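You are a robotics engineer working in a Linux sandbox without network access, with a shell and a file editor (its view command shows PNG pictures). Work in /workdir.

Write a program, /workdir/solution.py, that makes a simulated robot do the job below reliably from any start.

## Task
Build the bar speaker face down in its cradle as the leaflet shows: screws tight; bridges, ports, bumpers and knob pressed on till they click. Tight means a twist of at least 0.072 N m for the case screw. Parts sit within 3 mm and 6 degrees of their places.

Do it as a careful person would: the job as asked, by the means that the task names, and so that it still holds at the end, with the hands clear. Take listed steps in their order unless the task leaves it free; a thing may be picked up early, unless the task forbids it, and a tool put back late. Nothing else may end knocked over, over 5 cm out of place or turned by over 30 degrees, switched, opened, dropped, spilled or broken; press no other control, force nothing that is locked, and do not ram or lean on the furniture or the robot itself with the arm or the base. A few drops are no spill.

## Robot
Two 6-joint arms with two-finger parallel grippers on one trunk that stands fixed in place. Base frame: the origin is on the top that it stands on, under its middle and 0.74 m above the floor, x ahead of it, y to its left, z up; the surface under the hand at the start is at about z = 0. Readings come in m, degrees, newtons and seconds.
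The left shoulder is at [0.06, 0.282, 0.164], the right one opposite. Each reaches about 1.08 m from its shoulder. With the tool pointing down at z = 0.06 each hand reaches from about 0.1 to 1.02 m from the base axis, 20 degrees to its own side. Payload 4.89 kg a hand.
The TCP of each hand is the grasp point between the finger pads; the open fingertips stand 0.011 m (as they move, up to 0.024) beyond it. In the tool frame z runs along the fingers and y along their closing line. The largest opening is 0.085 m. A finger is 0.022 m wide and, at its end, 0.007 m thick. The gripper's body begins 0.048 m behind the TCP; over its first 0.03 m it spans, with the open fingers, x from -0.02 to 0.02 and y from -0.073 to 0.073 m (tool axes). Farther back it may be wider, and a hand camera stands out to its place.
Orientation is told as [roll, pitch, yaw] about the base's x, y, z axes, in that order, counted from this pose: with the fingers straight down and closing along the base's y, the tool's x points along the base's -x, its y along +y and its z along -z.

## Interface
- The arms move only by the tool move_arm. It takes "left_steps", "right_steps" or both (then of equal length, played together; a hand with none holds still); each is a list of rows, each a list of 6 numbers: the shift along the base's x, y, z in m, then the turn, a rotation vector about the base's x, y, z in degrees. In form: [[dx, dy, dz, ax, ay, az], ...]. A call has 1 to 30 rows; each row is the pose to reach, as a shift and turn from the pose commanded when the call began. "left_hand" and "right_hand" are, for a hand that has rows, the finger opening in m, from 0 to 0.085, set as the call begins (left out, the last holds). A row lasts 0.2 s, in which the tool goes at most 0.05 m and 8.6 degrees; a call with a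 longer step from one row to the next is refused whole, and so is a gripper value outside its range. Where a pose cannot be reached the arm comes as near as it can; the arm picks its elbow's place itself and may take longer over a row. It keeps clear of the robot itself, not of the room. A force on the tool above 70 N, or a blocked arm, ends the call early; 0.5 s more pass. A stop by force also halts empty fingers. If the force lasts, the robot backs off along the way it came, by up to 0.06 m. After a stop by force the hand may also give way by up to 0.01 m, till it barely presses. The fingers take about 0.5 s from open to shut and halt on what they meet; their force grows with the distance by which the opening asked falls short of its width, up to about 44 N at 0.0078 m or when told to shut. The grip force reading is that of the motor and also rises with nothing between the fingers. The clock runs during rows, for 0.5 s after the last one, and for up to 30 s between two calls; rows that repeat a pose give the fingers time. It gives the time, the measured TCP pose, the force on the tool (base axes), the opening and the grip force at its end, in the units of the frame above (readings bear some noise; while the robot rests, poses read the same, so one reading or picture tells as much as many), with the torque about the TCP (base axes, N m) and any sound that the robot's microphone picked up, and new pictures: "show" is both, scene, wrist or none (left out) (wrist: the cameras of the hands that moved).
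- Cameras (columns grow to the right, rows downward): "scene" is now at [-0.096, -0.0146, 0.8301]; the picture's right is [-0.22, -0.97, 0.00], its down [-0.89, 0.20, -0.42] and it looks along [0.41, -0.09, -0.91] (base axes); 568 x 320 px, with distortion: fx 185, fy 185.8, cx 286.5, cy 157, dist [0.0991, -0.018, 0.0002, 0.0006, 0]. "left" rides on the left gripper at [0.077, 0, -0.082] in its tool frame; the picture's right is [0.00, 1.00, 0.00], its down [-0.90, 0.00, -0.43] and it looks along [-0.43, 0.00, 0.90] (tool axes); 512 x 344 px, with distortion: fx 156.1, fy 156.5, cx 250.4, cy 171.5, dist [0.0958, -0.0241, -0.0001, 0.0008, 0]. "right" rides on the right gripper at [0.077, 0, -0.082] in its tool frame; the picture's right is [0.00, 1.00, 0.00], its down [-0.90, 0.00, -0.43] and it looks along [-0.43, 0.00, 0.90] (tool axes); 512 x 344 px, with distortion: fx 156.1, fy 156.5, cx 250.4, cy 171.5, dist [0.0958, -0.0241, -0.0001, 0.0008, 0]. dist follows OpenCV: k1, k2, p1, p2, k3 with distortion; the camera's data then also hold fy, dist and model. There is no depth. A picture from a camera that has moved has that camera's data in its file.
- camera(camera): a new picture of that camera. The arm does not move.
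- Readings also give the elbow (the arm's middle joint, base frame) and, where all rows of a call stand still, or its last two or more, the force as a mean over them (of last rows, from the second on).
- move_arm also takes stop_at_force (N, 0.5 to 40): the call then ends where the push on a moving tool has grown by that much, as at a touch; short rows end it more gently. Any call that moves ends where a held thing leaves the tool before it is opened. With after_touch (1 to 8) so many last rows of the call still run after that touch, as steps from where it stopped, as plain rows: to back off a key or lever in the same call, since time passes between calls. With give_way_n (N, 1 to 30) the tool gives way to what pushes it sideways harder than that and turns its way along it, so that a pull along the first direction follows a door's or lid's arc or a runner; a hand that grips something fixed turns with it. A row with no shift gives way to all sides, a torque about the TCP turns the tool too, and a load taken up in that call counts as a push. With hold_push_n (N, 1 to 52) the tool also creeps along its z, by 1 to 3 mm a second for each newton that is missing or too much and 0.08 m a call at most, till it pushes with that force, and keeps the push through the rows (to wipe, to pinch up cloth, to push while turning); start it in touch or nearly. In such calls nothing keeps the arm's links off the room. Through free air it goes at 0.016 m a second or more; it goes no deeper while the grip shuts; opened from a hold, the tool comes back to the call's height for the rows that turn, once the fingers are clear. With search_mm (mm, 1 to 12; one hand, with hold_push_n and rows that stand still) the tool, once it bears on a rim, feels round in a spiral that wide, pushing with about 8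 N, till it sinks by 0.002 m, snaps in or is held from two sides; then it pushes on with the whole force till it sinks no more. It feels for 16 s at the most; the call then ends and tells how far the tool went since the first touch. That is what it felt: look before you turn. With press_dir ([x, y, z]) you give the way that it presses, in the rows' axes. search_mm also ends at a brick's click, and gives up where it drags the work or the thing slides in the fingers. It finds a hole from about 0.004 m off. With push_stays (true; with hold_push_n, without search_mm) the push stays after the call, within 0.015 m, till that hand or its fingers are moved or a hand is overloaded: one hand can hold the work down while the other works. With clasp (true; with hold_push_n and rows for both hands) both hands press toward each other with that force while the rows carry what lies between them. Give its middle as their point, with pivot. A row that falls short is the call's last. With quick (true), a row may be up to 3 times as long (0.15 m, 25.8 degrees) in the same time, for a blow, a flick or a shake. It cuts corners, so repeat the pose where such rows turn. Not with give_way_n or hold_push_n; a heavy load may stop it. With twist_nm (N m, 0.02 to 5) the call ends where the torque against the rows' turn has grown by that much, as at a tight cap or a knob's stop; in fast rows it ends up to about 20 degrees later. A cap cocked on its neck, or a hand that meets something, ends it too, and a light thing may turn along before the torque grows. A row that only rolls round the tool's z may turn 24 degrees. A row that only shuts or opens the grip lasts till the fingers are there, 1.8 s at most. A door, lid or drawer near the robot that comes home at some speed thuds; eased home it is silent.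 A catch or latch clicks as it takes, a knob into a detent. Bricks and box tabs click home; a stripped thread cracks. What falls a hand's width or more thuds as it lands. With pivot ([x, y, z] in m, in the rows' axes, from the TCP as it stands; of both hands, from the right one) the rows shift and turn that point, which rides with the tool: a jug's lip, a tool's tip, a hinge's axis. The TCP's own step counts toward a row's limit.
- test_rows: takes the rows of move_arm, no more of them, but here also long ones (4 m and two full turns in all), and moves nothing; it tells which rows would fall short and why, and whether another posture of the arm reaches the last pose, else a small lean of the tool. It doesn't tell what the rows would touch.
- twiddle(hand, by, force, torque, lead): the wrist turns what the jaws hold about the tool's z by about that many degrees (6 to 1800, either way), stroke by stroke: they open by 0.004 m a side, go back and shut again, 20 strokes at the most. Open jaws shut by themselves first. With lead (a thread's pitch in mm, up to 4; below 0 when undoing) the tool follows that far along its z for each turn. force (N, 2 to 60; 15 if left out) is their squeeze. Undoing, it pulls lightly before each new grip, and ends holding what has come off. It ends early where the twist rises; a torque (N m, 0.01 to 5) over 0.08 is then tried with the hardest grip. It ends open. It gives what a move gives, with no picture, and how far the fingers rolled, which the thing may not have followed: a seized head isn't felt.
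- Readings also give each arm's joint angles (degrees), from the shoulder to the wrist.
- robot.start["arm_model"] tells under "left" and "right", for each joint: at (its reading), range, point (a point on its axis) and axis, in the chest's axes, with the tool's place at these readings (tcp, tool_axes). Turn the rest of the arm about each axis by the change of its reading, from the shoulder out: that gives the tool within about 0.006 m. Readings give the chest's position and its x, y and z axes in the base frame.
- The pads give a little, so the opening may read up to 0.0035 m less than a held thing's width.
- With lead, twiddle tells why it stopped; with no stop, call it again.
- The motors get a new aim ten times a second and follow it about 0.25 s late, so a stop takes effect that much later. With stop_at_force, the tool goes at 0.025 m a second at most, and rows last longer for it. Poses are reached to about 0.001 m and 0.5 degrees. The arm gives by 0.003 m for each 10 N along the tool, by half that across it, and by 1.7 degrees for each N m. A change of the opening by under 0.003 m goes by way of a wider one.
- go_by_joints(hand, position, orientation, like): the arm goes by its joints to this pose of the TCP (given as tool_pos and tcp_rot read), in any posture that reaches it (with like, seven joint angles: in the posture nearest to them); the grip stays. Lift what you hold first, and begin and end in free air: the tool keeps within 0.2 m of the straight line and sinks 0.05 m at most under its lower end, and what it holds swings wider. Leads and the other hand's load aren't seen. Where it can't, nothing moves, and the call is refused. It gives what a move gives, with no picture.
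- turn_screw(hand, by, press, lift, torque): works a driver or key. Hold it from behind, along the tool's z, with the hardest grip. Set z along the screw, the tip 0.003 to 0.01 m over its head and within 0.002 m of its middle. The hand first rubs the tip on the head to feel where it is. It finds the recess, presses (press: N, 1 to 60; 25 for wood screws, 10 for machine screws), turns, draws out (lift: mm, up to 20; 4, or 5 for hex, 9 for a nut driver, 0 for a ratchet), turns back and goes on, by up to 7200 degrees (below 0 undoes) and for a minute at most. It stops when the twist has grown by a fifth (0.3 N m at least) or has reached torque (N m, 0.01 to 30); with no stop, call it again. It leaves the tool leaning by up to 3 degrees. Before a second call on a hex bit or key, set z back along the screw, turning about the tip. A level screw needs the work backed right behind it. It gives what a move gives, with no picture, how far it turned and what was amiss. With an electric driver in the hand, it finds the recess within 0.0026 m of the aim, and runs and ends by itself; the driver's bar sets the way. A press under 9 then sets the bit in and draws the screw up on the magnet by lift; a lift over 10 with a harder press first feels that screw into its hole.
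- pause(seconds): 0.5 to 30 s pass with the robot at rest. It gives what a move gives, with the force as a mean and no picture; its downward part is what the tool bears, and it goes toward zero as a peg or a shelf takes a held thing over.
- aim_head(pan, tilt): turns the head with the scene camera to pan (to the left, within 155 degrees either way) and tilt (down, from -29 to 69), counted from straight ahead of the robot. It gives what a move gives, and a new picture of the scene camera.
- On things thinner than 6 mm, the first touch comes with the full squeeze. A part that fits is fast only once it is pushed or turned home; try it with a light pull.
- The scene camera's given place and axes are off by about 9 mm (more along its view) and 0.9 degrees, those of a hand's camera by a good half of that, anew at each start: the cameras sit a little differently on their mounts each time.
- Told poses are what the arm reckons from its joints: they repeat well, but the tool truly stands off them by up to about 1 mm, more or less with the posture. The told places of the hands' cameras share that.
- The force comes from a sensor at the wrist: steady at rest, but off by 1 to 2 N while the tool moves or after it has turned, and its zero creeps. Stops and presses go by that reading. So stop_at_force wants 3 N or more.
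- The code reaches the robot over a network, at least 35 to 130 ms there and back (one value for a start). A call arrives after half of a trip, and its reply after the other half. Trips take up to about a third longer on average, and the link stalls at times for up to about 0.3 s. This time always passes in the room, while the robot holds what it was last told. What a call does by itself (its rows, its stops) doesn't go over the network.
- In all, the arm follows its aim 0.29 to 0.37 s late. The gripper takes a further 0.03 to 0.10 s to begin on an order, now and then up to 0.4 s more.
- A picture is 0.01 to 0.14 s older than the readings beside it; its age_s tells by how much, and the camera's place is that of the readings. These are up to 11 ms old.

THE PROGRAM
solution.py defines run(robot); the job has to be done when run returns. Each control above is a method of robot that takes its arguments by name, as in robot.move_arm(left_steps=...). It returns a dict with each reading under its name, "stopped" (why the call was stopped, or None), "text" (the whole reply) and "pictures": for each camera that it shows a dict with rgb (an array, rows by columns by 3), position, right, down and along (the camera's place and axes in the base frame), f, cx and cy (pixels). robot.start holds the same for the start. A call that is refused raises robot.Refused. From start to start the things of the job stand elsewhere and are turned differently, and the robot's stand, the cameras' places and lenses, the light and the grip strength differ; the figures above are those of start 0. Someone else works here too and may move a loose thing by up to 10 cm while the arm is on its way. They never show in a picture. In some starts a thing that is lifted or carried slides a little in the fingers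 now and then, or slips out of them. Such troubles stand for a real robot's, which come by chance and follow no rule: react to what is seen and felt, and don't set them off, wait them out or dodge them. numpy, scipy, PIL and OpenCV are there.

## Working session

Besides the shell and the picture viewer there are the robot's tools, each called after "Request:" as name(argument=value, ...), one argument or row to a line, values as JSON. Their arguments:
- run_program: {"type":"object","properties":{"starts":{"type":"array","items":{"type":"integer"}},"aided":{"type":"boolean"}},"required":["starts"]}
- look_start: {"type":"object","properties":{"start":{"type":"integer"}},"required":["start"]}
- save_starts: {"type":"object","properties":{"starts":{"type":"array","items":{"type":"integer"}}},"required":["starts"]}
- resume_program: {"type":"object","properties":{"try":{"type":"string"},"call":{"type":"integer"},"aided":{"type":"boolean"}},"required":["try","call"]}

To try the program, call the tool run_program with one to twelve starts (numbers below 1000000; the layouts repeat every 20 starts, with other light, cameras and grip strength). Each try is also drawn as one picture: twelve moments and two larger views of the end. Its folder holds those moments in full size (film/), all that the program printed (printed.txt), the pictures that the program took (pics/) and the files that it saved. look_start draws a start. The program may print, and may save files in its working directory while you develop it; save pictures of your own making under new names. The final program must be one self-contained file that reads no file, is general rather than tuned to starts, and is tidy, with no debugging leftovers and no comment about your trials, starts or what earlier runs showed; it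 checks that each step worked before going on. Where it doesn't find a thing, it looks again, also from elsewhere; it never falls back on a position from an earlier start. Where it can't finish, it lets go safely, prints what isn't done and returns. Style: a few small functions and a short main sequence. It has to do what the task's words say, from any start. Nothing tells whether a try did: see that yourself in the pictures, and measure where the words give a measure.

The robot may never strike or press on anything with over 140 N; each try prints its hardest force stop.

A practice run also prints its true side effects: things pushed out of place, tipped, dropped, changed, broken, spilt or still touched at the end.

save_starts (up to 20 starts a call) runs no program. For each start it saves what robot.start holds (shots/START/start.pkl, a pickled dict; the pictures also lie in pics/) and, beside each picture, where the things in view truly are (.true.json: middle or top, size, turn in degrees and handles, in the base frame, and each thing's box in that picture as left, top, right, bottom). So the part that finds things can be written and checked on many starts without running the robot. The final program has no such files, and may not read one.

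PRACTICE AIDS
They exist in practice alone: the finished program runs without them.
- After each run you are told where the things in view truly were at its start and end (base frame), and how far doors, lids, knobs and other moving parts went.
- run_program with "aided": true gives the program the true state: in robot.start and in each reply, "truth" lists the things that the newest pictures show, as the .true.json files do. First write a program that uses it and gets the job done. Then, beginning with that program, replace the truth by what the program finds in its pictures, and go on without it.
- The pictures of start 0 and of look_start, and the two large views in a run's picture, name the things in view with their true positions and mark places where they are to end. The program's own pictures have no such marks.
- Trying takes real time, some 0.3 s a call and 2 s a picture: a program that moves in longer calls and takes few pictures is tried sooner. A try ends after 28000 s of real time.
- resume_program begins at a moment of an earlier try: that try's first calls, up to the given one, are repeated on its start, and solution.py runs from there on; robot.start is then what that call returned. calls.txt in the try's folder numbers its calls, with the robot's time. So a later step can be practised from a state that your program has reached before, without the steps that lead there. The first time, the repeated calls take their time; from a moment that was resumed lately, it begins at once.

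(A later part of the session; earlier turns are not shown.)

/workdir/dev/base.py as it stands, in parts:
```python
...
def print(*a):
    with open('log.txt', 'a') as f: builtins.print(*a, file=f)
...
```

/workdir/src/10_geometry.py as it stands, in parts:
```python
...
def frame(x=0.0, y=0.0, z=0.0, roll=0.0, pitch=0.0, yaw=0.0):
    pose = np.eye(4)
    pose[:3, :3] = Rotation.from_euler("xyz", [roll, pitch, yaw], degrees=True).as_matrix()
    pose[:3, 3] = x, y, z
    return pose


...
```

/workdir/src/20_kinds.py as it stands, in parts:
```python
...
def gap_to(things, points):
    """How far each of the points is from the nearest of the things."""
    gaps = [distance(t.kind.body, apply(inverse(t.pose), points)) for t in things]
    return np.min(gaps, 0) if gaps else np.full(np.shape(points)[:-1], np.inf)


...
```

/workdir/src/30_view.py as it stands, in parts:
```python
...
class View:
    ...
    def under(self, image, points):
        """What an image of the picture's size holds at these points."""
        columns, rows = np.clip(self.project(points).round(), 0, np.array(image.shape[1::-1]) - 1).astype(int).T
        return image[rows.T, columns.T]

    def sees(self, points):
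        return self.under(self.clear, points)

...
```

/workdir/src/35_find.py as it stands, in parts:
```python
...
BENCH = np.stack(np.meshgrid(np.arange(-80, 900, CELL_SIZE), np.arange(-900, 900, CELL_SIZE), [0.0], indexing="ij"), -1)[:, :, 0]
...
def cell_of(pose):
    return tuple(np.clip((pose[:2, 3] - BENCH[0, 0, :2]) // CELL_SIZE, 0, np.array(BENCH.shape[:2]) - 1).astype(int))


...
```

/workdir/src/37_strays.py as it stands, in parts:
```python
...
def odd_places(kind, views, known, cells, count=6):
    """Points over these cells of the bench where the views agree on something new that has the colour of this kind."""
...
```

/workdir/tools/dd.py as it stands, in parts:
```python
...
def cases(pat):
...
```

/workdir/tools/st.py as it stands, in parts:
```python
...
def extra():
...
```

```bash
cd /workdir && cat src/50_bench.py src/60_worker.py src/70_handling.py
```

```text
# ---------------------------------------------------------------- the bench

class Bench:
    """What is known of the bench and of the things on it."""

    def __init__(self):
        self.built, self.loose, self.tall = [], [], []
        self.wall = np.inf
        self.on_mat = None
        self.bare = np.zeros(BENCH.shape[:2], bool)

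    def find_bounds(self, views):
        """The mat, the wall behind it and the leaflet on it."""
        bare, seen = chart(views, [MAT])
        mat = BENCH[cv2.morphologyEx(np.uint8(2 * bare > seen), cv2.MORPH_OPEN, np.ones((7, 7))) > 0]
        on_mat = np.all((BENCH >= mat.min(0)) & (BENCH <= mat.max(0)), -1)
        leaflet = find_leaflet(views, on_mat)
        if not leaflet:
            raise Trouble("the leaflet was not found")
        self.tall, self.wall = [leaflet], mat[:, 0].max()
        self.on_mat = on_mat & (gap_to(self.tall, BENCH + (0, 0, 1)) > 0)

    def take_in(self, views):
        """Notes the loose parts that the views show."""
        self.bare |= chart(views, [MAT])[0] > 0
        wanted = [kind for kind in HALVES if all(t.kind is not kind for t in self.built + self.loose)]
        if wanted:
            self.loose += find_halves(views, wanted, self.on_mat)
        large = self.tall + self.built + [t for t in self.loose if t.kind in HALVES]
        self.note(find_small_parts(views, large))
        self.note(find_screws(views, large + [t for t in self.loose if t.kind in SMALL_PARTS]))

    def note(self, found):
        found = [t for t in found if self.on_mat[cell_of(t.pose)]]
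        self.loose = found + [t for t in self.loose if all(apart(t.pose, new.pose) > 16 for new in found)]

    def obstacles(self, pose):
        """Points on all that stands near this place, known or not."""
        things = self.built + self.loose
        unknown = BENCH[self.on_mat & ~self.bare & (np.linalg.norm(BENCH - pose[:3, 3], axis=-1) < 120)]
        unknown = unknown[gap_to(things, unknown + (0, 0, 1)) > 16]
        points = np.vstack([apply(t.pose, t.kind.points) for t in things] + [unknown + (0, 0, z) for z in (10, 30)])
        return points[np.linalg.norm(points - pose[:3, 3], axis=1) < 160]

    def room(self, points):
        """How far each of the points is from the wall and the leaflet."""
        return np.minimum(self.wall - points[:, 0], gap_to(self.tall, points))

    def free_places(self, near):
        """Places with bare mat all around, the roomy and near ones first."""
        free = self.on_mat & self.bare & (gap_to(self.loose + self.built[:1], BENCH + (0, 0, 1)) > 0)
        room = cv2.distanceTransform(np.uint8(free), cv2.DIST_L2, 5)[::6, ::6] * CELL_SIZE
        places, room = BENCH[::6, ::6][room > 40], room[room > 40]
        return places[np.argsort(np.linalg.norm(places - near, axis=1) - 8 * np.minimum(room, 65))]


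# ---------------------------------------------------------------- getting about

ROOM, LEAST_ROOM = 12.0, 4.0

# Where the camera goes to look over the bench: distance and bearing from the arm's axis, height and pitch.
FIRST_SURVEY = [(300, -85, 260, 20), (290, -38, 260, 20), (290, 10, 260, 20), (290, 58, 260, 20),
                (400, 25, 280, 0), (370, -5, 280, -5), (410, -32, 280, 0)]
CLOSER_SURVEY = [(400, -75, 220, 5), (220, -105, 220, 30), (220, -60, 220, 30), (220, -15, 220, 30), (220, 35, 220, 30),
                 (340, 40, 220, 10), (470, 15, 230, 5), (540, 0, 240, 5), (540, -16, 240, 5), (560, -30, 240, 5),
                 (400, -15, 220, 10), (480, -50, 230, 5)]


@dataclass
class Load:
    kind: Kind
    pose: np.ndarray        # in the hand's frame
    width: float
    origin: np.ndarray      # where it was picked up


class Worker:
    """The robot at the bench: one arm works while the other is parked."""

    def __init__(self, robot):
        readings = dict(robot.start)
        self.arms = [Arm(robot, side, readings) for side in ("right", "left")]
        self.arm = None
        self.load = None
        self.bench = Bench()

    def gap_to_robot(self, arm, pose, bulk):
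        """How far these balls keep off the mast, the arm's own shoulder and the parked arm."""
        limbs = [link for a in self.arms for link in (a.limbs(pose)[:3] if a is arm else a.limbs(a.parked)[:5])]
        return min(gap_between(bulk, np.vstack(limbs)), np.min(distance(MAST, bulk[:, :3]) - bulk[:, 3]))

    def room(self, arm, pose, load=None):
        """The gap that the robot does not watch by itself: to the wall, to the leaflet and around a long load."""
        bulk, gap = arm.bulk(pose), np.inf
        if load and load.kind in HALVES:
            part = balls(apply(pose @ load.pose, load.kind.points[::2]))
            bulk, gap = np.vstack([bulk, part]), self.gap_to_robot(arm, pose, part)
        return min(gap, np.min(self.bench.room(bulk[:, :3]) - bulk[:, 3]))

    def allows(self, arm, pose, load=None):
        return arm.in_range(pose) and self.room(arm, pose, load) > LEAST_ROOM

    def routes(self, arm, start, goal, load):
        """The ways with room to the goal: straight, along a lane in front of the leaflet, or high over everything."""
        room = min(ROOM, self.room(arm, start, load) - 2, self.room(arm, goal, load) - 2)
        ways = [(TRAVEL, [])]
        for cradle, ahead in itertools.product(self.bench.built[:1], (0, 40, 80)):
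            x, y = cradle.pose[:2, 3] + (ahead, 0)
            turn = [(x, y, start), (x, y, goal)]
            ways += [(TRAVEL, turn), (TRAVEL, [(x + 40, start[1, 3], start)] + turn)]
        for height, places in ways + [(HIGH, []), (HIGH, [(*arm.hub[:2, 3], pose) for pose in (start, goal)])]:
            up, over = (at_height(pose, max(pose[2, 3], height)) for pose in (start, goal))
            stops = [start, up, *(frame(x, y, height, *angles(pose)) for x, y, pose in places), over, goal]
            route = [pose for a, b in zip(stops, stops[1:]) for pose in arm.way(a, b)]
            if all(pose[2, 3] < TRAVEL - 1 or self.room(arm, pose, load) > room for pose in route):
                yield route

    def travel(self, goal, gap=None, then=()):
        """Goes to the goal if it and the poses after it can be reached; tells whether it did."""
        arm = self.arm
        if all(self.allows(arm, pose, self.load) for pose in [goal, *then]):
            for route in self.routes(arm, arm.pose, goal, self.load):
                if arm.can_follow(route, then):
                    arm.follow(route, gap, rest=1)
                    return True
        return False

    def rise(self):
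        self.arm.move(at_height(self.arm.pose, max(TRAVEL, self.arm.pose[2, 3])))

    def use(self, arm):
        if arm is not self.arm:
            if self.arm:
                if not self.travel(self.arm.hub):
                    raise Trouble(f"the {self.arm.side} arm finds no way back")
                self.arm.move(self.arm.parked)
            self.arm = arm
            if arm:
                arm.move(arm.hub)

    def look_from(self, poses):
        return [self.arm.look() for pose in poses if self.room(self.arm, pose) > ROOM and self.travel(pose, 85)]

    def survey(self, stations):
        arm = self.arm
        return self.look_from(camera_at(*arm.around(radius, bearing), z, arm.sign * bearing, pitch)
                              for radius, bearing, z, pitch in stations)

    def calibrate(self):
        """Finds the cradle, and how the camera really sits on the hand by looking at the cradle from all sides."""
        arm = self.arm
        views = self.look_from([camera_at(280, 0, 330, 0, 15)])
        cradle = find_cradle(views)
        x, y = cradle[:2, 3]
        ahead = self.look_from([camera_at(x - 10, y, 250, 0, -20)])
        near = x, y + arm.sign * 127
        heading = arm.heading(frame(*near))
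        yaws = heading + np.clip(np.sort(wrap(np.arange(45, 360, 90) - heading)), -150, 150)
        views += self.look_from([frame(x, y - arm.sign * 100, TRAVEL, yaw=-arm.sign * 90)] + [frame(*near, 150, yaw=a) for a in yaws])
        for yaw in yaws[::-1]:
            arm.move(frame(*near, 75, yaw=yaw), rest=1)
            views.append(arm.look())

        def place(values):
            arm.mount = CAMERA @ frame(*values[:6])
            for view in views + ahead:
                view.pose = view.hand @ arm.mount
            return cradle @ frame(*values[6:8], yaw=values[8])

        found = fit(CRADLE, place, [6, 6, 6, 0.6, 0.6, 0.6, 10, 10, 2], views, (16, 12, 8, 5, 3, 1.5, 1.5))
        log("calibrated", arm.side, found.values, found.support)
        if found.support < 0.6:
            raise Trouble("the cradle was not found")
        self.bench.built = self.bench.built or [Thing(CRADLE, turned(found.pose, 180 * (found.pose[0, 1] < 0)))]
        arm.offset = (self.bench.built[0].pose - found.pose)[:3, 3]
        return views[:1] + ahead

    def get_ready(self):
        for arm in self.arms:
            for pose in (at_height(arm.pose, HIGH), at_height(arm.hub, HIGH), arm.parked):
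                arm.move(pose)
        views = []
        for arm in self.arms:
            self.use(arm)
            views += self.calibrate() + self.survey(FIRST_SURVEY)
        self.bench.find_bounds(views)
        self.bench.take_in(views)

    def views_of(self, place):
        x, y = place - self.arm.axis
        bearing, radius = self.arm.sign * np.degrees(np.arctan2(y, x)), max(260, np.hypot(x, y))
        pitch, aside = np.interp(radius, [260, 450], [30, 5]), np.degrees(80 / radius)
        return self.survey([(radius - 50, bearing - aside, 220, pitch), (radius + 20, bearing, 220, pitch + 10),
                            (radius - 50, bearing + aside, 220, pitch)])

    def look_around(self, pose):
        """Looks for what has left this place."""
        self.bench.take_in(self.views_of(pose[:2, 3]) or [self.arm.look()])

    def find(self, kind):
        """A loose part of this kind; looks over the bench again if none is known."""
        arms = sorted(self.arms, key=lambda arm: arm is not self.arm)
        for stations, arm in [*itertools.product((CLOSER_SURVEY, FIRST_SURVEY), arms), (None, None)]:
            for thing in self.bench.loose:
                if thing.kind is kind:
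                    return thing
            if stations:
                log("survey for", kind.name, arm.side)
                self.use(arm)
                self.bench.take_in(self.survey(stations))
        raise Trouble(f"no {kind.name} was found")


# ---------------------------------------------------------------- picking up and setting down

SPARE, RELEASE = 14.0, 4.0      # how much wider than a part the fingers open to take it and to let it go
HOVER = 45.0

# The hand's pose in the part's frame as it comes and once it has shut: fingers that come askew turn the part.
Hold = namedtuple("Hold", "cost arm opening width reach hand final")


def hand_on(grip, lean):
    """The hand's pose in the part's frame; a leaning hand grips with the lower corners of its pads."""
    corner = np.sign(lean)
    return frame(grip.x, grip.y, grip.tip, yaw=grip.yaw) @ frame(2 * corner, pitch=lean) @ frame(-11 * corner, 0, fingertip(grip.width))


def crowding(worker, arm, pose, gap, obstacles):
    """A cost for coming close to other things, to the robot itself and to the ends of the arm's range."""
    clearance = distance(hand_solids(gap), apply(inverse(pose), obstacles)).min(initial=99)
    cramp = 35 - min(35, worker.room(arm, pose) + 10, *(worker.gap_to_robot(arm, p, arm.bulk(p)) for p in (pose, raised(pose, 70))))
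    strain = abs(arm.twist(pose)) / 90 + np.linalg.norm(arm.span(pose)) / 150
    return 2 * max(0, 5 - clearance) + 50 * (clearance < 1) + cramp ** 2 / 40 + strain


def holds_for(worker, thing, targets):
    """The ways to grip a part; from a final one it can be set on one of the targets."""
    kind, obstacles = thing.kind, worker.bench.obstacles(thing.pose)
    for arm, grip, lean in itertools.product(worker.arms, kind.grips, [0] if kind in HALVES else [0, 20, 32, 45, -18]):
        hand = hand_on(grip, lean)
        final = grip.final and (lean == 0 or kind is SCREW) and any(suits(worker, arm, t @ hand) for t in targets)
        for turn, skew in itertools.product(range(0, 360, kind.period or 15), [0, 22, -22, 45, -45] if kind.period == 180 else [0]):
            reach = frame(yaw=turn + skew) @ hand
            opening = min(85, (grip.width + 22 * abs(np.sin(np.radians(skew)))) / np.cos(np.radians(skew)) + SPARE)
            if worker.allows(arm, thing.pose @ reach):
                cost = crowding(worker, arm, thing.pose @ reach, opening, obstacles) + (abs(lean) + abs(skew)) / 5
                yield Hold(cost + 20 * (skew != 0 or not final), arm, opening, grip.width, reach, hand, final and skew == 0)


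def suits(worker, arm, pose):
    return worker.allows(arm, pose) and worker.gap_to_robot(arm, pose, arm.bulk(pose)) > 20


def approach(worker, thing, targets):
    """Brings a hand over the part; gives the hold that it is set for."""
    holds = list(holds_for(worker, thing, targets))
    while holds:
        hold = min(holds, key=lambda h: h.cost + 2 * (h.arm is not worker.arm))
        holds = [h for h in holds if h.arm is not hold.arm or h.hand is not hold.hand or h.reach[:3, 1] @ hold.reach[:3, 1] < 0.95]
        pose, load = thing.pose @ hold.reach, Thing(thing.kind, inverse(hold.hand))
        if thing.kind not in HALVES or any(any(worker.routes(hold.arm, pose, t @ hold.hand, load)) for t in targets):
            worker.use(hold.arm)
            then = [raised(pose, HOVER), pose, at_height(pose, TRAVEL)]
            if any(worker.travel(at_height(pose @ frame(z=back), TRAVEL), hold.width + 50, then) for back in (70, 0)):
                log("hold", thing.kind.name, thing.pose[:2, 3].round(), hold.arm.side, "cost %.1f" % hold.cost, angles(pose)[1:].round(), hold.final)
                return hold
    worker.bench.loose.sort(key=lambda t: t is thing)
    raise Trouble(f"the {thing.kind.name} is out of reach")


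def look_again(worker, thing, support):
    """Notes the exact place of a part; if it has gone, looks around for it."""
    view = worker.arm.look()
    worker.bench.bare |= chart([view], [MAT])[0] > 0
    found = fit_level(thing.kind, thing.pose, [view])
    log("seen", thing.kind.name, found.values, "sup %.2f" % found.support, found.count)
    if found.support < support or apart(found.pose, thing.pose) > 7:
        lose_track(worker, thing)
    thing.pose = found.pose


def lose_track(worker, thing):
    worker.bench.loose.remove(thing)
    worker.look_around(thing.pose)
    raise Trouble(f"the {thing.kind.name} is not where it was")


def is_holding(arm, width):
    return max(0.75 * width - 1, width - 4.5) < arm.gap < width + 1.5 and arm.read("grasp_force") > 3


def pick_up(worker, thing, targets):
    """Grips a part; tells whether it can go to one of the targets in this hold."""
    _, arm, opening, width, reach, hand, final = approach(worker, thing, targets)
    look_again(worker, thing, 0.3)
    arm.move(raised(thing.pose @ reach, HOVER), rest=1)
    look_again(worker, thing, 0.4)
    arm.grip(opening)
    if arm.feel_down(thing.pose @ reach, 5) > 2.5:
        log("MET SOMETHING")
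        lose_track(worker, thing)
    arm.grip(width - thing.kind.squeeze)
    log("gripped", arm.gap, arm.read("grasp_force"))
    if not is_holding(arm, width):
        arm.grip(opening)
        log("MISSED")
        lose_track(worker, thing)
    x, _, z = (inverse(arm.pose) @ thing.pose @ reach)[:3, 3]
    worker.load = Load(thing.kind, frame(x, 0, z) @ inverse(hand), width, thing.pose)
    worker.bench.loose.remove(thing)
    worker.bench.bare |= gap_to([thing], BENCH + (0, 0, 1)) < 16
    log("in hand", in_hand(worker.load, arm.look()))
    return final


def in_hand(load, view):
    pads = frame(z=5 - fingertip(load.width))
    found = fit(load.kind, lambda v: view.hand @ pads @ frame(v[0], v[1], v[2], 0, v[3], v[4]) @ inverse(pads) @ load.pose, [2, 1, 2, 4, 1], [view])
    return found.values.round(1), round(found.support, 2), found.count


def carry(worker, targets):
    """Brings the load over the handiest of the targets; gives that one, or None if there is no way."""
    arm, hand, obstacles = worker.arm, inverse(worker.load.pose), worker.bench.obstacles(targets[0])
    for target in sorted(targets, key=lambda t: crowding(worker, arm, t @ hand, worker.load.width + RELEASE, obstacles)):
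        if worker.travel(raised(target @ hand, HOVER), then=[target @ hand]):
            return target
    return None


def let_go(worker):
    arm, load = worker.arm, worker.load
    pose = arm.pose @ load.pose
    arm.grip(load.width + RELEASE)
    worker.load = None
    arm.move(raised(arm.pose, HOVER), step=20)
    return frame(*pose[:3, 3], yaw=angles(pose)[2])


def set_aside(worker):
    """Sets the load on a free place where an upright hand can grip it; a long part goes back where it lay."""
    arm, load, cradle = worker.arm, worker.load, worker.bench.built[0].pose
    choices = [[load.origin]] if load.kind in HALVES else (
        [frame(*place, yaw=yaw) for yaw in range(0, 360, 45)] for place in worker.bench.free_places(np.r_[arm.around(400, -30), 0])
        if np.linalg.norm(place[:2] - arm.axis) > NEAREST + 40 and place[0] < cradle[0, 3] + 140)
    for targets in choices:
        target = carry(worker, targets)
        if target is not None:
            arm.feel_down(raised(target @ inverse(load.pose), -4), 10)
            worker.bench.loose.insert(0, Thing(load.kind, at_height(let_go(worker), 0)))
            log("set aside", target[:2, 3])
            return
    raise Trouble(f"there is no free place for the {load.kind.name}")


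def recover(worker):
    """Frees the hand after a trouble, and looks for a part that has slipped out of it."""
    if worker.load and not is_holding(worker.arm, worker.load.width):
        log("LOST", worker.load.kind.name, worker.arm.pose[:3, 3], worker.arm.gap)
        worker.arm.grip(worker.load.width)
        worker.load = None
        worker.rise()
        worker.look_around(worker.arm.pose)
    elif worker.load:
        set_aside(worker)
    worker.rise()
```

```bash
cd /workdir && cat src/80_build.py src/90_main.py; cat build.sh; cat dev/e12.py; cat dev/e20.py; cat tools/st.py tools/dd.py
```

```text
# ---------------------------------------------------------------- building

# Where a part sits on its host, the point of it that the fingertips press on, whether it clicks,
# and how far above its place it is let go because the fingers have no room to follow.
Seat = namedtuple("Seat", "kind host place z top clicks early", defaults=[False, 0])

STEPS = [
    Seat(HOUSING, CRADLE, (0, 0), 12, (-30, 0, 2.5)),
    *(Seat(MESH, HOUSING, place, 2.5, (0, 0, 1.7), early=10) for place in DRIVER_PLACES),
    *(Seat(DRIVER, HOUSING, place, 8.5, (0, 0, 24)) for place in DRIVER_PLACES),
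    *(Seat(BRIDGE, HOUSING, place, 33, (0, 0, 8), True) for place in DRIVER_PLACES),
    Seat(BOARD, HOUSING, (38, 0), 9, (-13, 6, 19.5)),
    Seat(CELL, HOUSING, (-30, 0), 2.5, (0, 0, 19)),
    Seat(SHELL, HOUSING, (0, 0), 23.4, (-5, 0, 38)),
    *(Seat(SCREW, SHELL, place, 11.5, (0, 0, 20), early=4) for place in SCREW_PLACES),
    *(Seat(BUMPER, SHELL, place, 22.3, (0, 0, 12), True) for place in BUMPER_PLACES),
    *(Seat(PORT, SHELL, place, 8.3, (0, 0, 22), True) for place in PORT_PLACES),
    Seat(KNOB, SHELL, KNOB_PLACE, 24.3, (0, 0, 15), True),
]

SEATED = 2.0            # how far above its place a part may feel
HEAD_WIDTH, HEAD_HEIGHT = 9.0, 4.0
OFF_HEAD = 16.0         # the opening that clears a screw's head
TURNING_GRIP = 31.0     # N; with this the fingers slip on a tight screw before its thread suffers
BEARING_PUSH = 50.0     # N; and so they do with this push on its head
TIGHT, TOO_TIGHT = 0.072, 0.18      # N m
PECKS = [(0.6 * np.sqrt(k + 0.8), 137.5 * k) for k in range(1, 21)]     # where to try for a screw's hole


def bring(worker, seat, host):
    """Fetches a part and holds it over its seat; gives the pose that it is to have there."""
    step = 45 if seat.kind in (SCREW, BUMPER, PORT, KNOB) else seat.kind.period or 180
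    targets = [host.pose @ frame(*seat.place, seat.z, yaw=yaw) for yaw in range(0, 360, step)]
    while not pick_up(worker, worker.find(seat.kind), targets):
        set_aside(worker)
    target = carry(worker, targets)
    if target is None:
        raise Trouble(f"the {seat.kind.name} cannot be brought to its seat")
    view = worker.arm.look()
    log("at seat", in_hand(worker.load, view), worker.arm.gap, angles(view.hand)[2].round())
    if host.kind is SHELL:
        others = [Thing(seat.kind, view.hand @ worker.load.pose)] + [t for t in worker.bench.built if t is not host]
        found = fit(SHELL, lambda v: host.pose @ frame(v[0], v[1], yaw=v[2]), [1.5, 1.5, 0.4], [view], (4, 2.5, 1.5), others)
        log("host", found.values, float(found.support), found.count)
        if found.support > 0.6:
            return found.pose @ inverse(host.pose) @ target
    return target


def lower(worker, seat, target):
    """Feels the load into its seat."""
    arm, clicks = worker.arm, worker.arm.clicks
    goal = raised(target @ inverse(worker.load.pose), seat.early)

    def is_in():
        return arm.clicks > clicks or arm.pose[2, 3] < goal[2, 3] + SEATED

    arm.feel_down(raised(goal, 0 if seat.early else -5), *{HOUSING: [43], SHELL: [43], SCREW: [14, 1.0]}.get(seat.kind, [22]))
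    log("touch", (arm.pose - goal)[:3, 3], arm.clicks - clicks)
    if seat.kind is SCREW:
        for radius, bearing in PECKS:       # dragged over the shell it would tip in the fingers
            if not is_in():
                spot = frame(*apply(frame(yaw=bearing), (radius, 0, 0))) @ goal
                arm.follow([raised(arm.pose, 2.5), at_height(spot, arm.pose[2, 3] + 2.5)])
                arm.feel_down(spot, 20, 1.0)
                log("peck", radius, bearing, (arm.pose - goal)[:3, 3])
    else:
        for options in ({}, {"search_mm": 4}):
            if not is_in():
                arm.press(12, **options)
                log("press", options, (arm.pose - goal)[:3, 3], arm.clicks - clicks)
    if not is_holding(arm, worker.load.width) or not is_in():
        raise Trouble(f"the {seat.kind.name} did not go in")


def feel(arm, point):
    """Shuts the fingers and feels for the top of something at this point; tells how much higher it is."""
    pose = frame(*point, yaw=angles(arm.pose)[2]) @ frame(z=fingertip(0))
    arm.move(at_height(pose, max(arm.pose[2, 3], pose[2, 3] + 15)))
    arm.grip(0)
    return arm.feel_down(raised(pose, -4), 10) - 4


def press_home(arm, seat, target, clicks):
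    """Presses on a part that was let go till it is down or has clicked; tells how far above its place it is."""
    height = feel(arm, apply(target, seat.top))
    level = arm.pose[2, 3] - height
    for force in (15, 30, 48):
        if height > -3 and (arm.clicks == clicks if seat.clicks else height > SEATED and force < 20):
            arm.press(force)
            height = arm.pose[2, 3] - level
            log("pressed", force, height)
    log("top", height, arm.clicks - clicks)
    arm.move(raised(arm.pose, 20))
    return height


def take_back(worker, arm, load, hand):
    """Grips again a part that was let go at this pose of the hand."""
    worker.use(arm)
    if worker.travel(raised(hand, HOVER), load.width + RELEASE + 2):
        arm.feel_down(hand, 15)
        arm.grip(load.width - load.kind.squeeze)
        worker.load = load


def install(worker, seat):
    host = next(t for t in worker.bench.built if t.kind is seat.host)
    target = bring(worker, seat, host)
    arm, load, clicks = worker.arm, worker.load, worker.arm.clicks
    lower(worker, seat, target)
    hand = arm.pose
    let_go(worker)
    if seat.kind is SCREW:
        stand_over(worker, target)
    height = press_home(worker.arm, seat, target, clicks)
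    if not -3 < height < SEATED + 0.5 or seat.clicks and arm.clicks == clicks:
        take_back(worker, arm, load, hand)
        raise Trouble(f"the {seat.kind.name} does not sit in its place")
    worker.bench.built.append(Thing(seat.kind, target))


def stand_over(worker, screw):
    """Brings an upright hand over a screw, wound back as far as there is room; gives the yaws of its stroke."""
    spot = frame(*screw[:3, 3] + (0, 0, 35))
    arms = sorted(worker.arms, key=lambda arm: arm is not worker.arm)
    for (first, last), arm in itertools.product([(152, -152), (152, -40), (40, -152), (96, -96), (60, -60)], arms):
        yaws = arm.heading(spot) + np.linspace(first, last, int((first - last) / 23.5) + 2)
        arc = [turned(spot, yaw) for yaw in yaws]
        if all(suits(worker, arm, pose) for pose in arc):
            worker.use(arm)
            if worker.travel(raised(arc[0], 30), then=arc):
                return yaws
    raise Trouble("there is no room to turn the screw")


def stroke(arm, arc, gap, **options):
    """Grips a screw's head, turns it along the arc, lets go and goes back; tells whether its twist ended the turn."""
    stopped = arm.play(arc[:1] * 3 + arc, gap, **options)["stopped"]
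    arm.grip(OFF_HEAD)
    reached = np.argmin([abs(arm.twist(pose) - arm.twist(arm.pose)) for pose in arc])
    arm.follow(arm.way(arm.pose, arc[reached]) + arc[:reached][::-1])
    return bool(stopped) and "torque" in stopped


def run_down(arm, arc):
    """Turns a screw with the fingertips until its head meets the shell."""
    arm.move(arc[0], 0, rest=5)
    gap = HEAD_WIDTH * max(0, 1 - TURNING_GRIP / max(1, arm.read("grasp_force")))
    log("run down", arm.side, len(arc), float(arm.read("grasp_force")))
    for turns in np.arange(0, 8.5, (arm.twist(arc[0]) - arm.twist(arc[-1])) / 360):
        stroke(arm, arc, gap)
        if turns > 4.5:
            arm.grip(0)
            if stroke(arm, [turned(arc[0], -1.5 * k) for k in range(9)], 0, twist_nm=0.6 * TIGHT):
                log("down after", turns)
                return


def bear_and_turn(arm, head):
    """Pushes on a screw's head with the shut fingers and turns till they slip; tells the twist that is left."""
    arm.move(raised(head, 1))
    arm.press(BEARING_PUSH)
    arc = [turned(arm.pose, -6 * k) for k in range(20)]
    stopped = arm.play(arc, hold_push_n=BEARING_PUSH, press_dir=DOWN, twist_nm=TOO_TIGHT)["stopped"]
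    twist = arm.read("moment")[2]
    arm.move(raised(arm.pose, 25))
    log("bear", twist, arm.read("moment")[2], stopped and stopped[:60])
    return TOO_TIGHT if stopped and "torque" in stopped else twist - arm.read("moment")[2]


def tighten(worker, seat):
    """Tightens the screw that was set in last."""
    screw = worker.bench.built[-1].pose
    yaws = stand_over(worker, screw)
    arm = worker.arm
    arm.grip(OFF_HEAD)
    arm.feel_down(raised(arm.pose, -34), 12, 1.2)
    hole = np.r_[screw[:2, 3], arm.pose[2, 3] - fingertip(OFF_HEAD)]
    run_down(arm, [frame(*hole + (0, 0, fingertip(HEAD_WIDTH) + 0.4), yaw=yaw) for yaw in yaws])
    height = feel(arm, hole + (0, 0, HEAD_HEIGHT))
    log("head", height)
    if abs(height) < 1.5:
        head, twists = arm.pose, []
        for _ in range(8):
            twists.append(bear_and_turn(arm, head))
            if len(twists) > 1 and min(twists[-2:]) > TIGHT:
                log("twist", np.round(twists, 2))
                print(f"A screw is down and withstands {twists[-1]:.2f} N m.")
                return
    raise Trouble(f"the {seat.kind.name} is not tight")


# ---------------------------------------------------------------- the job

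def insist(worker, step, seat, attempts=7):
    """Does a step, starting it afresh after each trouble."""
    for left in reversed(range(attempts)):
        try:
            log("=====", step.__name__, seat.kind.name)
            if left < attempts - 1:
                recover(worker)
            return step(worker, seat)
        except Trouble as trouble:
            log("TROUBLE", trouble)
            if not left:
                raise


def withdraw(worker):
    """Sets down what the hand still holds and parks the arm."""
    try:
        if worker.arm:
            recover(worker)
        worker.use(None)
    except Trouble as trouble:
        print(f"The hand is not clear: {trouble}")


def run(robot):
    worker, steps = Worker(robot), list(STEPS)
    try:
        worker.get_ready()
        while steps:
            insist(worker, install, steps[0])
            if steps[0].kind is SCREW:
                insist(worker, tighten, steps[0], 2)
            steps.pop(0)
        print("The speaker is built.")
    except (Trouble, robot.Refused) as trouble:
        print(f"Stopped because {trouble}. Not done: {', '.join(seat.kind.name for seat in steps)}.")
    withdraw(worker)
#!/bin/bash
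# build.sh dev/eX.py : development build;  build.sh : final build
cd /workdir
if [ -n "$1" ]; then cat src/[1-9]*.py dev/hook.py $1 > solution.py; else cat src/[1-9]*.py | grep -v '^ *log(' > solution.py; fi
python -c "import solution"; wc -l solution.py
_run = run
def run(robot):
    try: _run(Spy(robot))
    except Exception: log('CRASH', traceback.format_exc()); print('CRASH')

def run(robot):
    try:
        worker = Worker(Spy(robot)); worker.get_ready(); b = worker.bench
        insist(worker, install, STEPS[0])
        rng = np.random.default_rng(int(b.loose[0].pose[0, 3] * 1000))
        todo = sorted([t for t in b.loose if t.kind not in HALVES], key=lambda t: [KNOB, PORT, BUMPER, DRIVER, MESH, BRIDGE, CELL, BOARD, SCREW].index(t.kind))
        for thing in todo:
            try:
                pick_up(worker, thing, [])
                arm = worker.arm; worker.rise(); p = arm.pose
                for _ in range(20):
                    q = p[:2, 3] + rng.uniform(0, 0.45) * (b.built[0].pose[:2, 3] - p[:2, 3]) + rng.normal(0, 15, 2)
                    extra = rng.choice([0, 40, 60]) if thing.kind in (KNOB, BUMPER) else rng.choice([0, 0, 25, 50])
                    if worker.travel(frame(*q, TRAVEL, 0, min(60, angles(p)[1] + extra), angles(p)[2] if extra == 0 else arm.heading(p) + rng.uniform(-70, 70))): break
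                load = worker.load; arm.grip(load.width + 6); worker.load = None
                log('DROP', thing.kind.name, arm.pose[:2, 3], extra)
                pk = lambda ts: [(t.kind.name, t.pose) for t in ts]
                pickle.dump(dict(built=pk(b.built), loose=pk(b.loose), tall=pk(b.tall), wall=b.wall, on_mat=np.packbits(b.on_mat), bare=np.packbits(b.bare), kind=thing.kind.name, origin=load.origin, at=arm.pose), open('drop_%d.pk' % _T['calls'], 'wb'))
                worker.views_of(arm.pose[:2, 3] + rng.normal(0, 30, 2))
            except Trouble as t:
                log('TROUBLE', t); worker.load = None; worker.arm.grip(80); worker.rise()
    except Exception: log('CRASH', traceback.format_exc())
from dd import *
def extra():
    def st(run,n):
        s=pickle.load(open('/workdir/runs/%s/state_%d.pk'%(run,n),'rb')); b=Bench(); up=lambda ts:[Thing(K[n],p) for n,p in ts]
        b.built,b.loose,b.tall,b.wall=up(s['built']),up(s['loose']),up(s['tall']),s['wall']
        b.on_mat,b.bare=(np.unpackbits(s[k])[:b.bare.size].reshape(b.bare.shape)>0 for k in ('on_mat','bare')); return b
    V=lambda run,a,b:[load(f) for f in sorted(glob.glob('/workdir/runs/%s/v*.pkl'%run)) if a<=int(f[-8:-4])<=b]
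    b=st('025_start103',171); b.loose=[t for t in b.loose if t.kind is not MESH]
    yield '103',MESH,b,V('025_start103',200,233),dict(centre=[.193,.163,.006],tilt=7),None
    n=int(sorted(glob.glob('/workdir/runs/026_start111/state*'))[0].split('_')[-1][:-3])
    yield '111',SCREW,st('026_start111',n),V('026_start111',38,60),dict(centre=[.296,-.174,.014],tilt=0),None
if __name__=='__main__':
  for name,kind,b,vs,t,st in itertools.chain(extra(),cases(sys.argv[1])):
    if t is None or len(sys.argv)>2 and not re.search(sys.argv[2],name+kind.name): continue
    c=np.array(t['centre'])*1000; known=b.built+b.loose+b.tall; t0=time.time()
    cells=b.on_mat&(b.bare|(gap_to(b.built+b.loose,BENCH+(0,0,1))<16))
    o=''; other=0
    for i,p in enumerate(odd_places(kind,vs,known,cells)):
        ss=sorted(sightings_at(p,kind,vs,known),key=lambda s:-s.score); s=ss[0]
        m=apply(s.pose,(0,0,kind.points[:,2].max()/2))
        if np.linalg.norm(m-c)<12:
            r=[x for x in ss if x.pose[:3,2]@s.pose[:3,2]<0.7][:1]
            o+=' #%d %s t%.0f s%.2f %s'%(i,(m-c).round().astype(int),tilt(s.pose),s.score,['%.0f:%.2f'%(tilt(x.pose),x.score) for x in r])
        elif s.score>other: other=s.score; om=m.round()
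    print(name,kind.name,t['tilt'],o,'| other %.2f'%other,om if other>0.45 else '','%.0fs'%(time.time()-t0))
"""the drop cases"""
from d import *
names={'mesh disc':'mesh','driver':'bar driver','cell pack':'cell','bumper':'bumper','knob':'knob','port':'port','screw':'case screw','bridge':'bridge','sound board':'board'}
K={k.name:k for k in [CRADLE,LEAFLET,SCREW]+HALVES+SMALL_PARTS}
def cases(pat):
  for d in sorted(glob.glob('/workdir/runs/%s'%pat)):
    fs=sorted(glob.glob(d+'/v*.pkl')); TT={f:pickle.load(open(f,'rb')) for f in fs}
    for df in sorted(glob.glob(d+'/drop_*.pk'),key=lambda f:int(f.split('_')[-1][:-3])):
        n=int(df.split('_')[-1][:-3]); st=pickle.load(open(df,'rb')); nm=names[st['kind']]
        T=lambda f:[t for t in TT[f]['truth'] if nm in t['name']]
        before=np.array([t['centre'] for f in fs if int(f[-8:-4])<n for t in T(f)]).reshape(-1,3)
        mine=[]
        for f in fs:
            if int(f[-8:-4])>n:
                if TT[f]['tag']!='look_from': break
                mine.append(f)
        new=[t for f in fs if n<int(f[-8:-4])<n+22 for t in T(f) if not len(before) or np.linalg.norm(before-t['centre'],axis=1).min()>0.004]
        b=Bench(); up=lambda ts:[Thing(K[n],p) for n,p in ts]
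        b.built,b.loose,b.tall,b.wall=up(st['built']),up(st['loose']),up(st['tall']),st['wall']
        b.on_mat,b.bare=(np.unpackbits(st[k])[:b.bare.size].reshape(b.bare.shape)>0 for k in ('on_mat','bare'))
        yield '%s:%d'%(d[-3:],n),K[st['kind']],b,[load(f) for f in mine],(new[0] if new else None),st
if __name__=='__main__':
    ims=[];lab=[]
    for name,kind,b,vs,t,st in cases(sys.argv[1]):
        if t is None: print(name,kind.name,'unseen',len(vs),end=' | '); continue
        c=np.array(t['centre'])*1000; print(name,kind.name,t['tilt'],int(c[2]),'d%.0f'%np.linalg.norm(c[:2]-st['at'][:2,3]),len(vs),end=' | ')
        if t['tilt']>10:
            for v in nearest_views(vs,frame(*c),2): ims.append(draw(v,[],3,(c,26))); lab.append('%s %d'%(name,t['tilt']))
    mont(ims,8,'a',lab)
```

```bash
cd /workdir/tools && cat d.py ed.py; cat ../dev/hook.py; nproc; (time python st.py '026*') 2>&1 | tail -60
```

```text
"""offline helpers: load the library from src and saved views"""
import sys, glob, pickle, os, re, time
import numpy as np, cv2
np.set_printoptions(precision=2, suppress=True, linewidth=200)
def lib(pattern='[1-9]*'):
    for f in sorted(glob.glob('/workdir/src/%s.py' % pattern)):
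        exec(compile(open(f).read(), f, 'exec'), globals())
log = lambda *a: None
lib()
def load(f, mount=None):
    d = pickle.load(open(f, 'rb')); p = dict(d['picture']); p['rgb'] = cv2.imdecode(p.pop('png'), 1)
    m = d['mount'] if mount is None else mount
    v = View(p, m if abs(m[0, 3]) > 30 else CAMERA @ m, d['hand'], d['gap'])
    v.side, v.truth, v.tag, v.name, v.file = d['side'], d['truth'], d['tag'], os.path.basename(f)[:-4], f
    return v
def views(run, tag='', side=None):
    vs = [load(f) for f in sorted(glob.glob('/workdir/runs/%s/v*.pkl' % run))]
    return [v for v in vs if re.search(tag, v.tag) and side in (None, v.side)]
def mont(ims, cols, out, names=None, scale=1, gam=1):
    ims = [np.clip(i, 0, 255).astype(np.uint8) for i in ims]
    ims = [np.dstack([i]*3) if i.ndim == 2 else i for i in ims]
    if scale != 1: ims = [cv2.resize(i, None, fx=scale, fy=scale, interpolation=cv2.INTER_CUBIC if scale > 1 else cv2.INTER_AREA) for i in ims]
    H = max(i.shape[0] for i in ims); W = max(i.shape[1] for i in ims)
    ims = [np.pad((255*(i/255.)**gam).astype(np.uint8), ((0, H-i.shape[0]), (0, W-i.shape[1]), (0, 0))) for i in ims]
    if names is not None:
        for i, n in zip(ims, names): cv2.putText(i, str(n), (3, 12), 0, 0.4, (255, 255, 0), 1)
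    while len(ims) % cols: ims.append(np.zeros_like(ims[0]))
    cv2.imwrite('/workdir/v/' + out + '.png', np.vstack([np.hstack(ims[i:i+cols]) for i in range(0, len(ims), cols)])[..., ::-1])
S8 = [0, 1, 2, 3, 4, 5, 6, 7, 9, 12, 14, 19]
def draw(v, items, scale=2, crop=None, others=(), gam=0.8):
    """items: (shape, pose)"""
    im = cv2.resize((255*(np.clip(v.rgb, 0, 255)/255)**gam).astype(np.uint8), None, fx=scale, fy=scale, interpolation=cv2.INTER_CUBIC)
    for shape, pose in items:
        p, o = seen_edges(shape, pose, v, others)
        for u in (v.project(apply(pose, p)) + 0.5) * scale - 0.5:
            cv2.circle(im, tuple((u*16).round().astype(int)), 12, (255, 0, 0), -1, cv2.LINE_AA, 4)
    if crop is not None:
        c, r = crop; u = ((v.project(np.array(c, float))) * scale).round().astype(int); r = int(r * scale)
        u = np.clip(u, 0, [im.shape[1], im.shape[0]])
        im = np.pad(im, ((r, r), (r, r), (0, 0)))[u[1]:u[1]+2*r, u[0]:u[0]+2*r]
    return np.ascontiguousarray(im[::-1, ::-1])
S10 = [0, 1, 22, 3, 4, 5, 6, 7, 8, 9]
def cviews(s, tag='', side=None):
    cal = pickle.load(open('/workdir/dev/cal10.pkl', 'rb'))
    return [load(v.file, cal[s, v.side][0]) for v in views('010_start%d' % s, tag, side)]
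def oldview(name, run='004_start0'):
    p = pickle.load(open('/workdir/runs/%s/%s.pkl' % (run, name), 'rb'))
    cal = pickle.load(open('/workdir/dev/cal10.pkl', 'rb'))
    v = View(p, cal[0, p['cam']][0], np.eye(4), 85)
    ref = views('010_start0', 'first', p['cam'])[0]
    v.hand = v.told @ inverse(ref.told) @ ref.hand; v.name = name
    return v
def truths(s): return pickle.load(open('/workdir/runs/010_start%d/things.pk' % s, 'rb'))

def mock(run):
    """a Worker with the bench of that run's first survey"""
    class R: start = {}
    w = Worker(R); vs = views(run); n = int(re.search(r'\[(\d+) \d+s\] =====', open('/workdir/runs/%s/log.txt' % run).read()).group(1))
    vs = [v for v in vs if int(v.name[1:]) <= n]
    mounts = {v.side: inverse(v.hand) @ v.pose for v in vs}
    for v in vs: v.pose = v.hand @ mounts[v.side]
    c = fit_level(CRADLE, find_cradle(vs[:1]), vs[:10], (12, 8, 5, 3, 1.5)).pose
    w.bench.built = [Thing(CRADLE, turned(c, 180 * (c[0, 1] < 0)))]
    vs = [v for v in vs if v.eye[2] > 240]
    w.bench.find_bounds(vs); w.bench.take_in(vs); w.arm = w.arms[1]; w.views = vs
    return w
import sys
def sub(path, old, new, count=1):
    p = '/workdir/src/' + path
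    s = open(p).read()
    assert s.count(old) >= 1, (path, old)
    assert count != 1 or s.count(old) == 1, (path, old, s.count(old))
    open(p, 'w').write(s.replace(old, new))


# ======================= development only =======================
import pickle, builtins, time, traceback, sys
_T = dict(n=0, calls=0, t=0.0, truth=[], tag='')
def log(*a):
    with open('log.txt', 'a') as f: builtins.print('[%d %.0fs]' % (_T['calls'], _T['t']), *[round(float(x), 2) if isinstance(x, float) else x for x in a], file=f)
np.set_printoptions(precision=2, suppress=True, linewidth=200, legacy='1.25')
class Spy:
    def __init__(s, robot):
        s._r = robot; s.start = robot.start; s.Refused = robot.Refused
        s.last = dict(robot.start)
    def __getattr__(s, name):
        f = getattr(s._r, name)
        def call(**kw):
            r = f(**kw)
            _T['calls'] += 1; _T['t'] = r.get('t', _T['t'])
            if name == 'camera' and r.get('truth'): _T['truth'] = r['truth']
            if name == 'camera': _T['pic'] = r['pictures'][kw['camera']]
            side = 'left' if ('left_steps' in kw or kw.get('hand') == 'left' or kw.get('camera') == 'left') else 'right'
            if name == 'pause': side = _T.get('side', side)
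            _T['side'] = side
            o = 'left' if side == 'right' else 'right'
            txt = '|'.join(l for l in r['text'].split('\n') if not l.startswith((o + '_', 'chest', 'head', 't:', side + '_elbow', side + '_joint', side + ' joints', o + ' joints')))
            for a, b in [(side + '_', ''), ('tool_pos: ', ''), ('tcp_rot: ', ''), ('wrist_force: ', 'F'), ('moment: ', 'M'), ('finger_gap: ', 'gap'), ('grasp_force: ', 'G'), (', ', ','), ("the force on the tool changed by as much as was asked; the commanded pose now lies on the row's line,as far along as the tool got", 'TOUCH')]: txt = txt.replace(a, b)
            fr = sys._getframe(1); names = []
            while fr and len(names) < 5: names.append(fr.f_code.co_name); fr = fr.f_back
            names = [n for n in names if n not in ('play', 'follow', 'move', 'wrapped', '_look')][:2]
            with open('calls.log', 'a') as g:
                builtins.print(_T['calls'], '%.1f' % _T['t'], side[0], name.replace('move_arm', ''), '<'.join(names), {k.replace(side + '_', ''): (len(v) if k.endswith('steps') else (round(v, 4) if isinstance(v, float) else v)) for k, v in kw.items() if k != 'camera'} or '', txt, file=g)
            return r
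        return call
_look0 = Arm.look
def _look(self):
    v = _look0(self)
    v.name = 'v%04d' % _T['calls']
    d = dict(_T['pic']); d['png'] = cv2.imencode('.png', d.pop('rgb'))[1]
    pickle.dump(dict(picture=d, mount=self.mount, hand=v.hand, gap=v.gap, side=self.side, truth=_T['truth'], tag=_T['tag'] or sys._getframe(1).f_code.co_name), open(v.name + '.pkl', 'wb'))
    return v
Arm.look = _look
_KINDS = {k.name: k for k in [CRADLE, LEAFLET, SCREW] + HALVES + SMALL_PARTS}
_insist = insist
def insist(worker, step, seat, *a):
    b = worker.bench; pk = lambda ts: [(t.kind.name, t.pose) for t in ts]
    pickle.dump(dict(built=pk(b.built), loose=pk(b.loose), tall=pk(b.tall), wall=b.wall, on_mat=np.packbits(b.on_mat), bare=np.packbits(b.bare), arm=worker.arm.side,
        arms=[(x.mount, x.offset) for x in worker.arms], step=[i for i, s in enumerate(_STEPS) if s is seat][0], fn=step.__name__), open('state_%d.pk' % _T['calls'], 'wb'))
    return _insist(worker, step, seat, *a)
_STEPS = list(STEPS)
def restore(worker, path):
    d = pickle.load(open(path, 'rb')); b = worker.bench; up = lambda ts: [Thing(_KINDS[n], p) for n, p in ts]
    b.built, b.loose, b.tall, b.wall = up(d['built']), up(d['loose']), up(d['tall']), d['wall']
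    b.on_mat, b.bare = (np.unpackbits(d[k])[:b.bare.size].reshape(b.bare.shape) > 0 for k in ('on_mat', 'bare'))
    for x, (m, o) in zip(worker.arms, d['arms']): x.mount, x.offset = m, o
    worker.arm = [x for x in worker.arms if x.side == d['arm']][0]
    _T['calls'] = int(path.split('_')[-1][:-3])
    return d
2
103 mesh disc 7  #1 [ 1  1 -3] t0 s0.78 [] | other 0.40  2s
111 screw 0  | other 0.66 [ 289. -175.    4.] 8s
104:147 knob 0  #0 [ 0  0 -2] t6 s0.90 ['90:0.42'] | other 0.36  3s
104:207 port 180  #0 [1 0 0] t180 s0.98 ['7:0.83'] | other 0.73 [264. 306.  11.] 3s
104:240 port 73  #1 [1 2 1] t73 s0.95 ['73:0.68'] | other 0.99 [127. 278.  11.] 4s
104:263 bumper 0  #0 [0 1 0] t0 s0.95 ['79:0.91'] #1 [0 1 0] t0 s0.95 ['175:0.95'] | other 0.00  2s
104:286 bumper 0  #1 [0 0 0] t0 s1.00 ['90:0.96'] #2 [0 0 0] t0 s1.00 ['90:0.93'] | other 1.00 [403. 302.   6.] 2s
104:309 driver 0  #0 [1 0 0] t0 s1.15 ['120:0.40'] | other 0.51 [260.  36.  12.] 6s
104:332 driver 0  #1 [ 0  0 -1] t0 s1.12 ['180:0.57'] | other 0.48 [725. 321.  21.] 4s
110:147 knob 0  | other 0.76 [302.  26.  13.] 8s
111:147 knob 0  | other 0.27  3s
111:194 port 73  #1 [0 0 1] t73 s1.24 ['73:0.66'] | other 0.51 [107. 368.  12.] 3s
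111:217 port 180  | other 0.77 [328. 245.  11.] 3s
111:240 bumper 90  #0 [0 0 0] t90 s0.90 ['90:0.83'] #1 [-2  6  0] t90 s0.77 ['180:0.75'] | other 0.00  2s
112:164 port 180  | other 0.70 [269. 427.  12.] 1s
112:187 port 0  | other 0.87 [315. 602.   7.] 4s
112:210 bumper 180  #0 [0 0 0] t180 s0.96 ['90:0.96'] #1 [0 0 0] t180 s0.98 ['90:0.96'] | other 0.00  1s
112:230 bumper 180  #0 [-1 -1  0] t180 s1.14 ['90:0.86'] #4 [ 0 -1 10] t177 s0.87 ['90:0.84'] | other 1.27 [468. 323.   6.] 4s
112:253 driver 0  #0 [-1  0  0] t0 s1.23 ['120:0.55'] | other 0.61 [291. 323.  12.] 5s
112:276 mesh disc 0  #2 [1 0 0] t0 s1.00 [] | other 0.58 [274. 378.   6.] 1s
112:312 bridge 0  #2 [0 0 0] t0 s1.00 [] | other 0.45  2s
112:335 bridge 0  | other 0.56 [482. 249.   4.] 1s
112:373 cell pack 90  #0 [ 0 -4 -1] t90 s0.50 ['90:0.50'] | other 0.00  1s
112:396 sound board 0  | other 0.62 [282. 599.  24.] 1s
112:419 screw 81  | other 0.86 [259.   1.  10.] 4s
112:442 screw 81  | other 0.85 [260.  19.  10.] 4s
112:465 screw 81  | other 0.40  4s
112:492 screw 81  | other 0.26  3s

real	1m30.472s
user	1m35.332s
sys	0m2.161s
```

```bash
cd /workdir/tools && cat > st2.py <<'E'
from st import *
for name,kind,b,vs,t,st in itertools.chain(extra(),cases(sys.argv[1])):
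    if t is None or len(sys.argv)>2 and not re.search(sys.argv[2],name+kind.name): continue
    c=np.array(t['centre'])*1000; known=b.built+b.loose+b.tall; t0=time.time()
    cells=b.on_mat&(b.bare|(gap_to(b.built+b.loose,BENCH+(0,0,1))<16))
    ps=list(odd_places(kind,vs,known,cells,12))
    d=[np.linalg.norm(p-c) for p in ps]
    print(name,kind.name,t['tilt'],c.round().astype(int),'views',sum(bool(v.sees(c)) for v in vs),'/',len(vs),[int(v.under(v.colours,c)) for v in vs if v.sees(c)],'n',len(ps),'best #%d %.0f'%(np.argmin(d),min(d)) if d else '', 'cell',cells[cell_of(frame(*c))])
E
python st2.py '026*'; python dr.py '02[2-5]*' 2>&1 | tail -30
```

```text
103 mesh disc 7 [193 163   6] views 2 / 8 [6, 6] n 12 best #1 14 cell True
111 screw 0 [ 296 -174   14] views 4 / 7 [6, 6, 6, 6] n 12 best #7 4 cell True
104:147 knob 0 [508 357   8] views 2 / 2 [6, 6] n 12 best #0 6 cell True
104:207 port 180 [126 278  11] views 2 / 2 [5, 5] n 8 best #0 4 cell True
104:240 port 73 [249 339  11] views 3 / 3 [5, 5, 5] n 12 best #1 4 cell True
104:263 bumper 0 [403 301   6] views 3 / 3 [2, 2, 2] n 2 best #0 4 cell True
104:286 bumper 0 [396 256   6] views 2 / 3 [2, 2] n 4 best #1 4 cell True
104:309 driver 0 [184  52  12] views 3 / 3 [6, 6, 6] n 12 best #0 8 cell True
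104:332 driver 0 [465 435  31] views 3 / 3 [6, 6, 6] n 12 best #1 7 cell True
110:147 knob 0 [345 238   8] views 3 / 3 [6, 6, 6] n 12 best #10 7 cell True
111:147 knob 0 [173 518   8] views 3 / 3 [6, 6, 6] n 12 best #6 6 cell True
111:194 port 73 [337 244  11] views 2 / 3 [6, 5] n 12 best #1 3 cell True
111:217 port 180 [256 254  11] views 3 / 3 [5, 0, 0] n 12 best #6 5 cell True
111:240 bumper 90 [272 293  10] views 3 / 3 [2, 2, 2] n 2 best #0 2 cell True
112:164 port 180 [473 189  11] views 0 / 3 [] n 1 best #0 310 cell True
112:187 port 0 [352 385  11] views 1 / 3 [5] n 10 best #5 199 cell True
112:210 bumper 180 [468 323   6] views 2 / 2 [2, 2] n 2 best #0 4 cell True
112:230 bumper 180 [285 555   6] views 3 / 3 [2, 2, 2] n 6 best #0 4 cell True
112:253 driver 0 [274 378  12] views 3 / 3 [6, 6, 6] n 12 best #0 8 cell True
112:276 mesh disc 0 [ 93 180   3] views 2 / 3 [6, 6] n 12 best #2 17 cell True
112:312 bridge 0 [389 309   4] views 3 / 3 [6, 6, 6] n 9 best #2 10 cell True
112:335 bridge 0 [465 273   4] views 2 / 2 [6, 6] n 2 best #1 30 cell True
112:373 cell pack 90 [188 514  19] views 3 / 3 [6, 3, 3] n 1 best #0 7 cell True
112:396 sound board 0 [300 608  24] views 1 / 3 [0] n 2 best #0 20 cell True
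112:419 screw 81 [ 202 -130    3] views 3 / 3 [6, 0, 6] n 12 best #0 97 cell True
112:442 screw 81 [306 -33  18] views 1 / 3 [6] n 12 best #0 67 cell True
112:465 screw 81 [212 -60   3] views 3 / 3 [6, 6, 6] n 12 best #5 114 cell True
112:492 screw 81 [ 178 -196    3] views 1 / 3 [6] n 12 best #2 192 cell True
025_start103 183 mesh [193. 163.   6.] tilt 7 [0.055, 0.055, 0.006]
025_start104 161 mesh [384. 176.   3.] tilt 0 [0.055, 0.055, 0.006]
025_start107 183 mesh [419. 219.   3.] tilt 0 [0.055, 0.055, 0.006]
025_start107 226 driver [129. 166.  12.] tilt 0 [0.055, 0.055, 0.024]
025_start107 393 cell [402. 460.  10.] tilt 0 [0.065, 0.037, 0.019]
025_start109 145 mesh [337. 301.   3.] tilt 0 [0.055, 0.055, 0.006]
025_start109 765 bumper [406. 194.   7.] tilt 0 [0.02, 0.02, 0.012]
025_start109 1059 knob [400. 453.   8.] tilt 0 [0.026, 0.026, 0.015]
025_start109 1080 knob [382. 502.   8.] tilt 180 [0.026, 0.026, 0.015]
```

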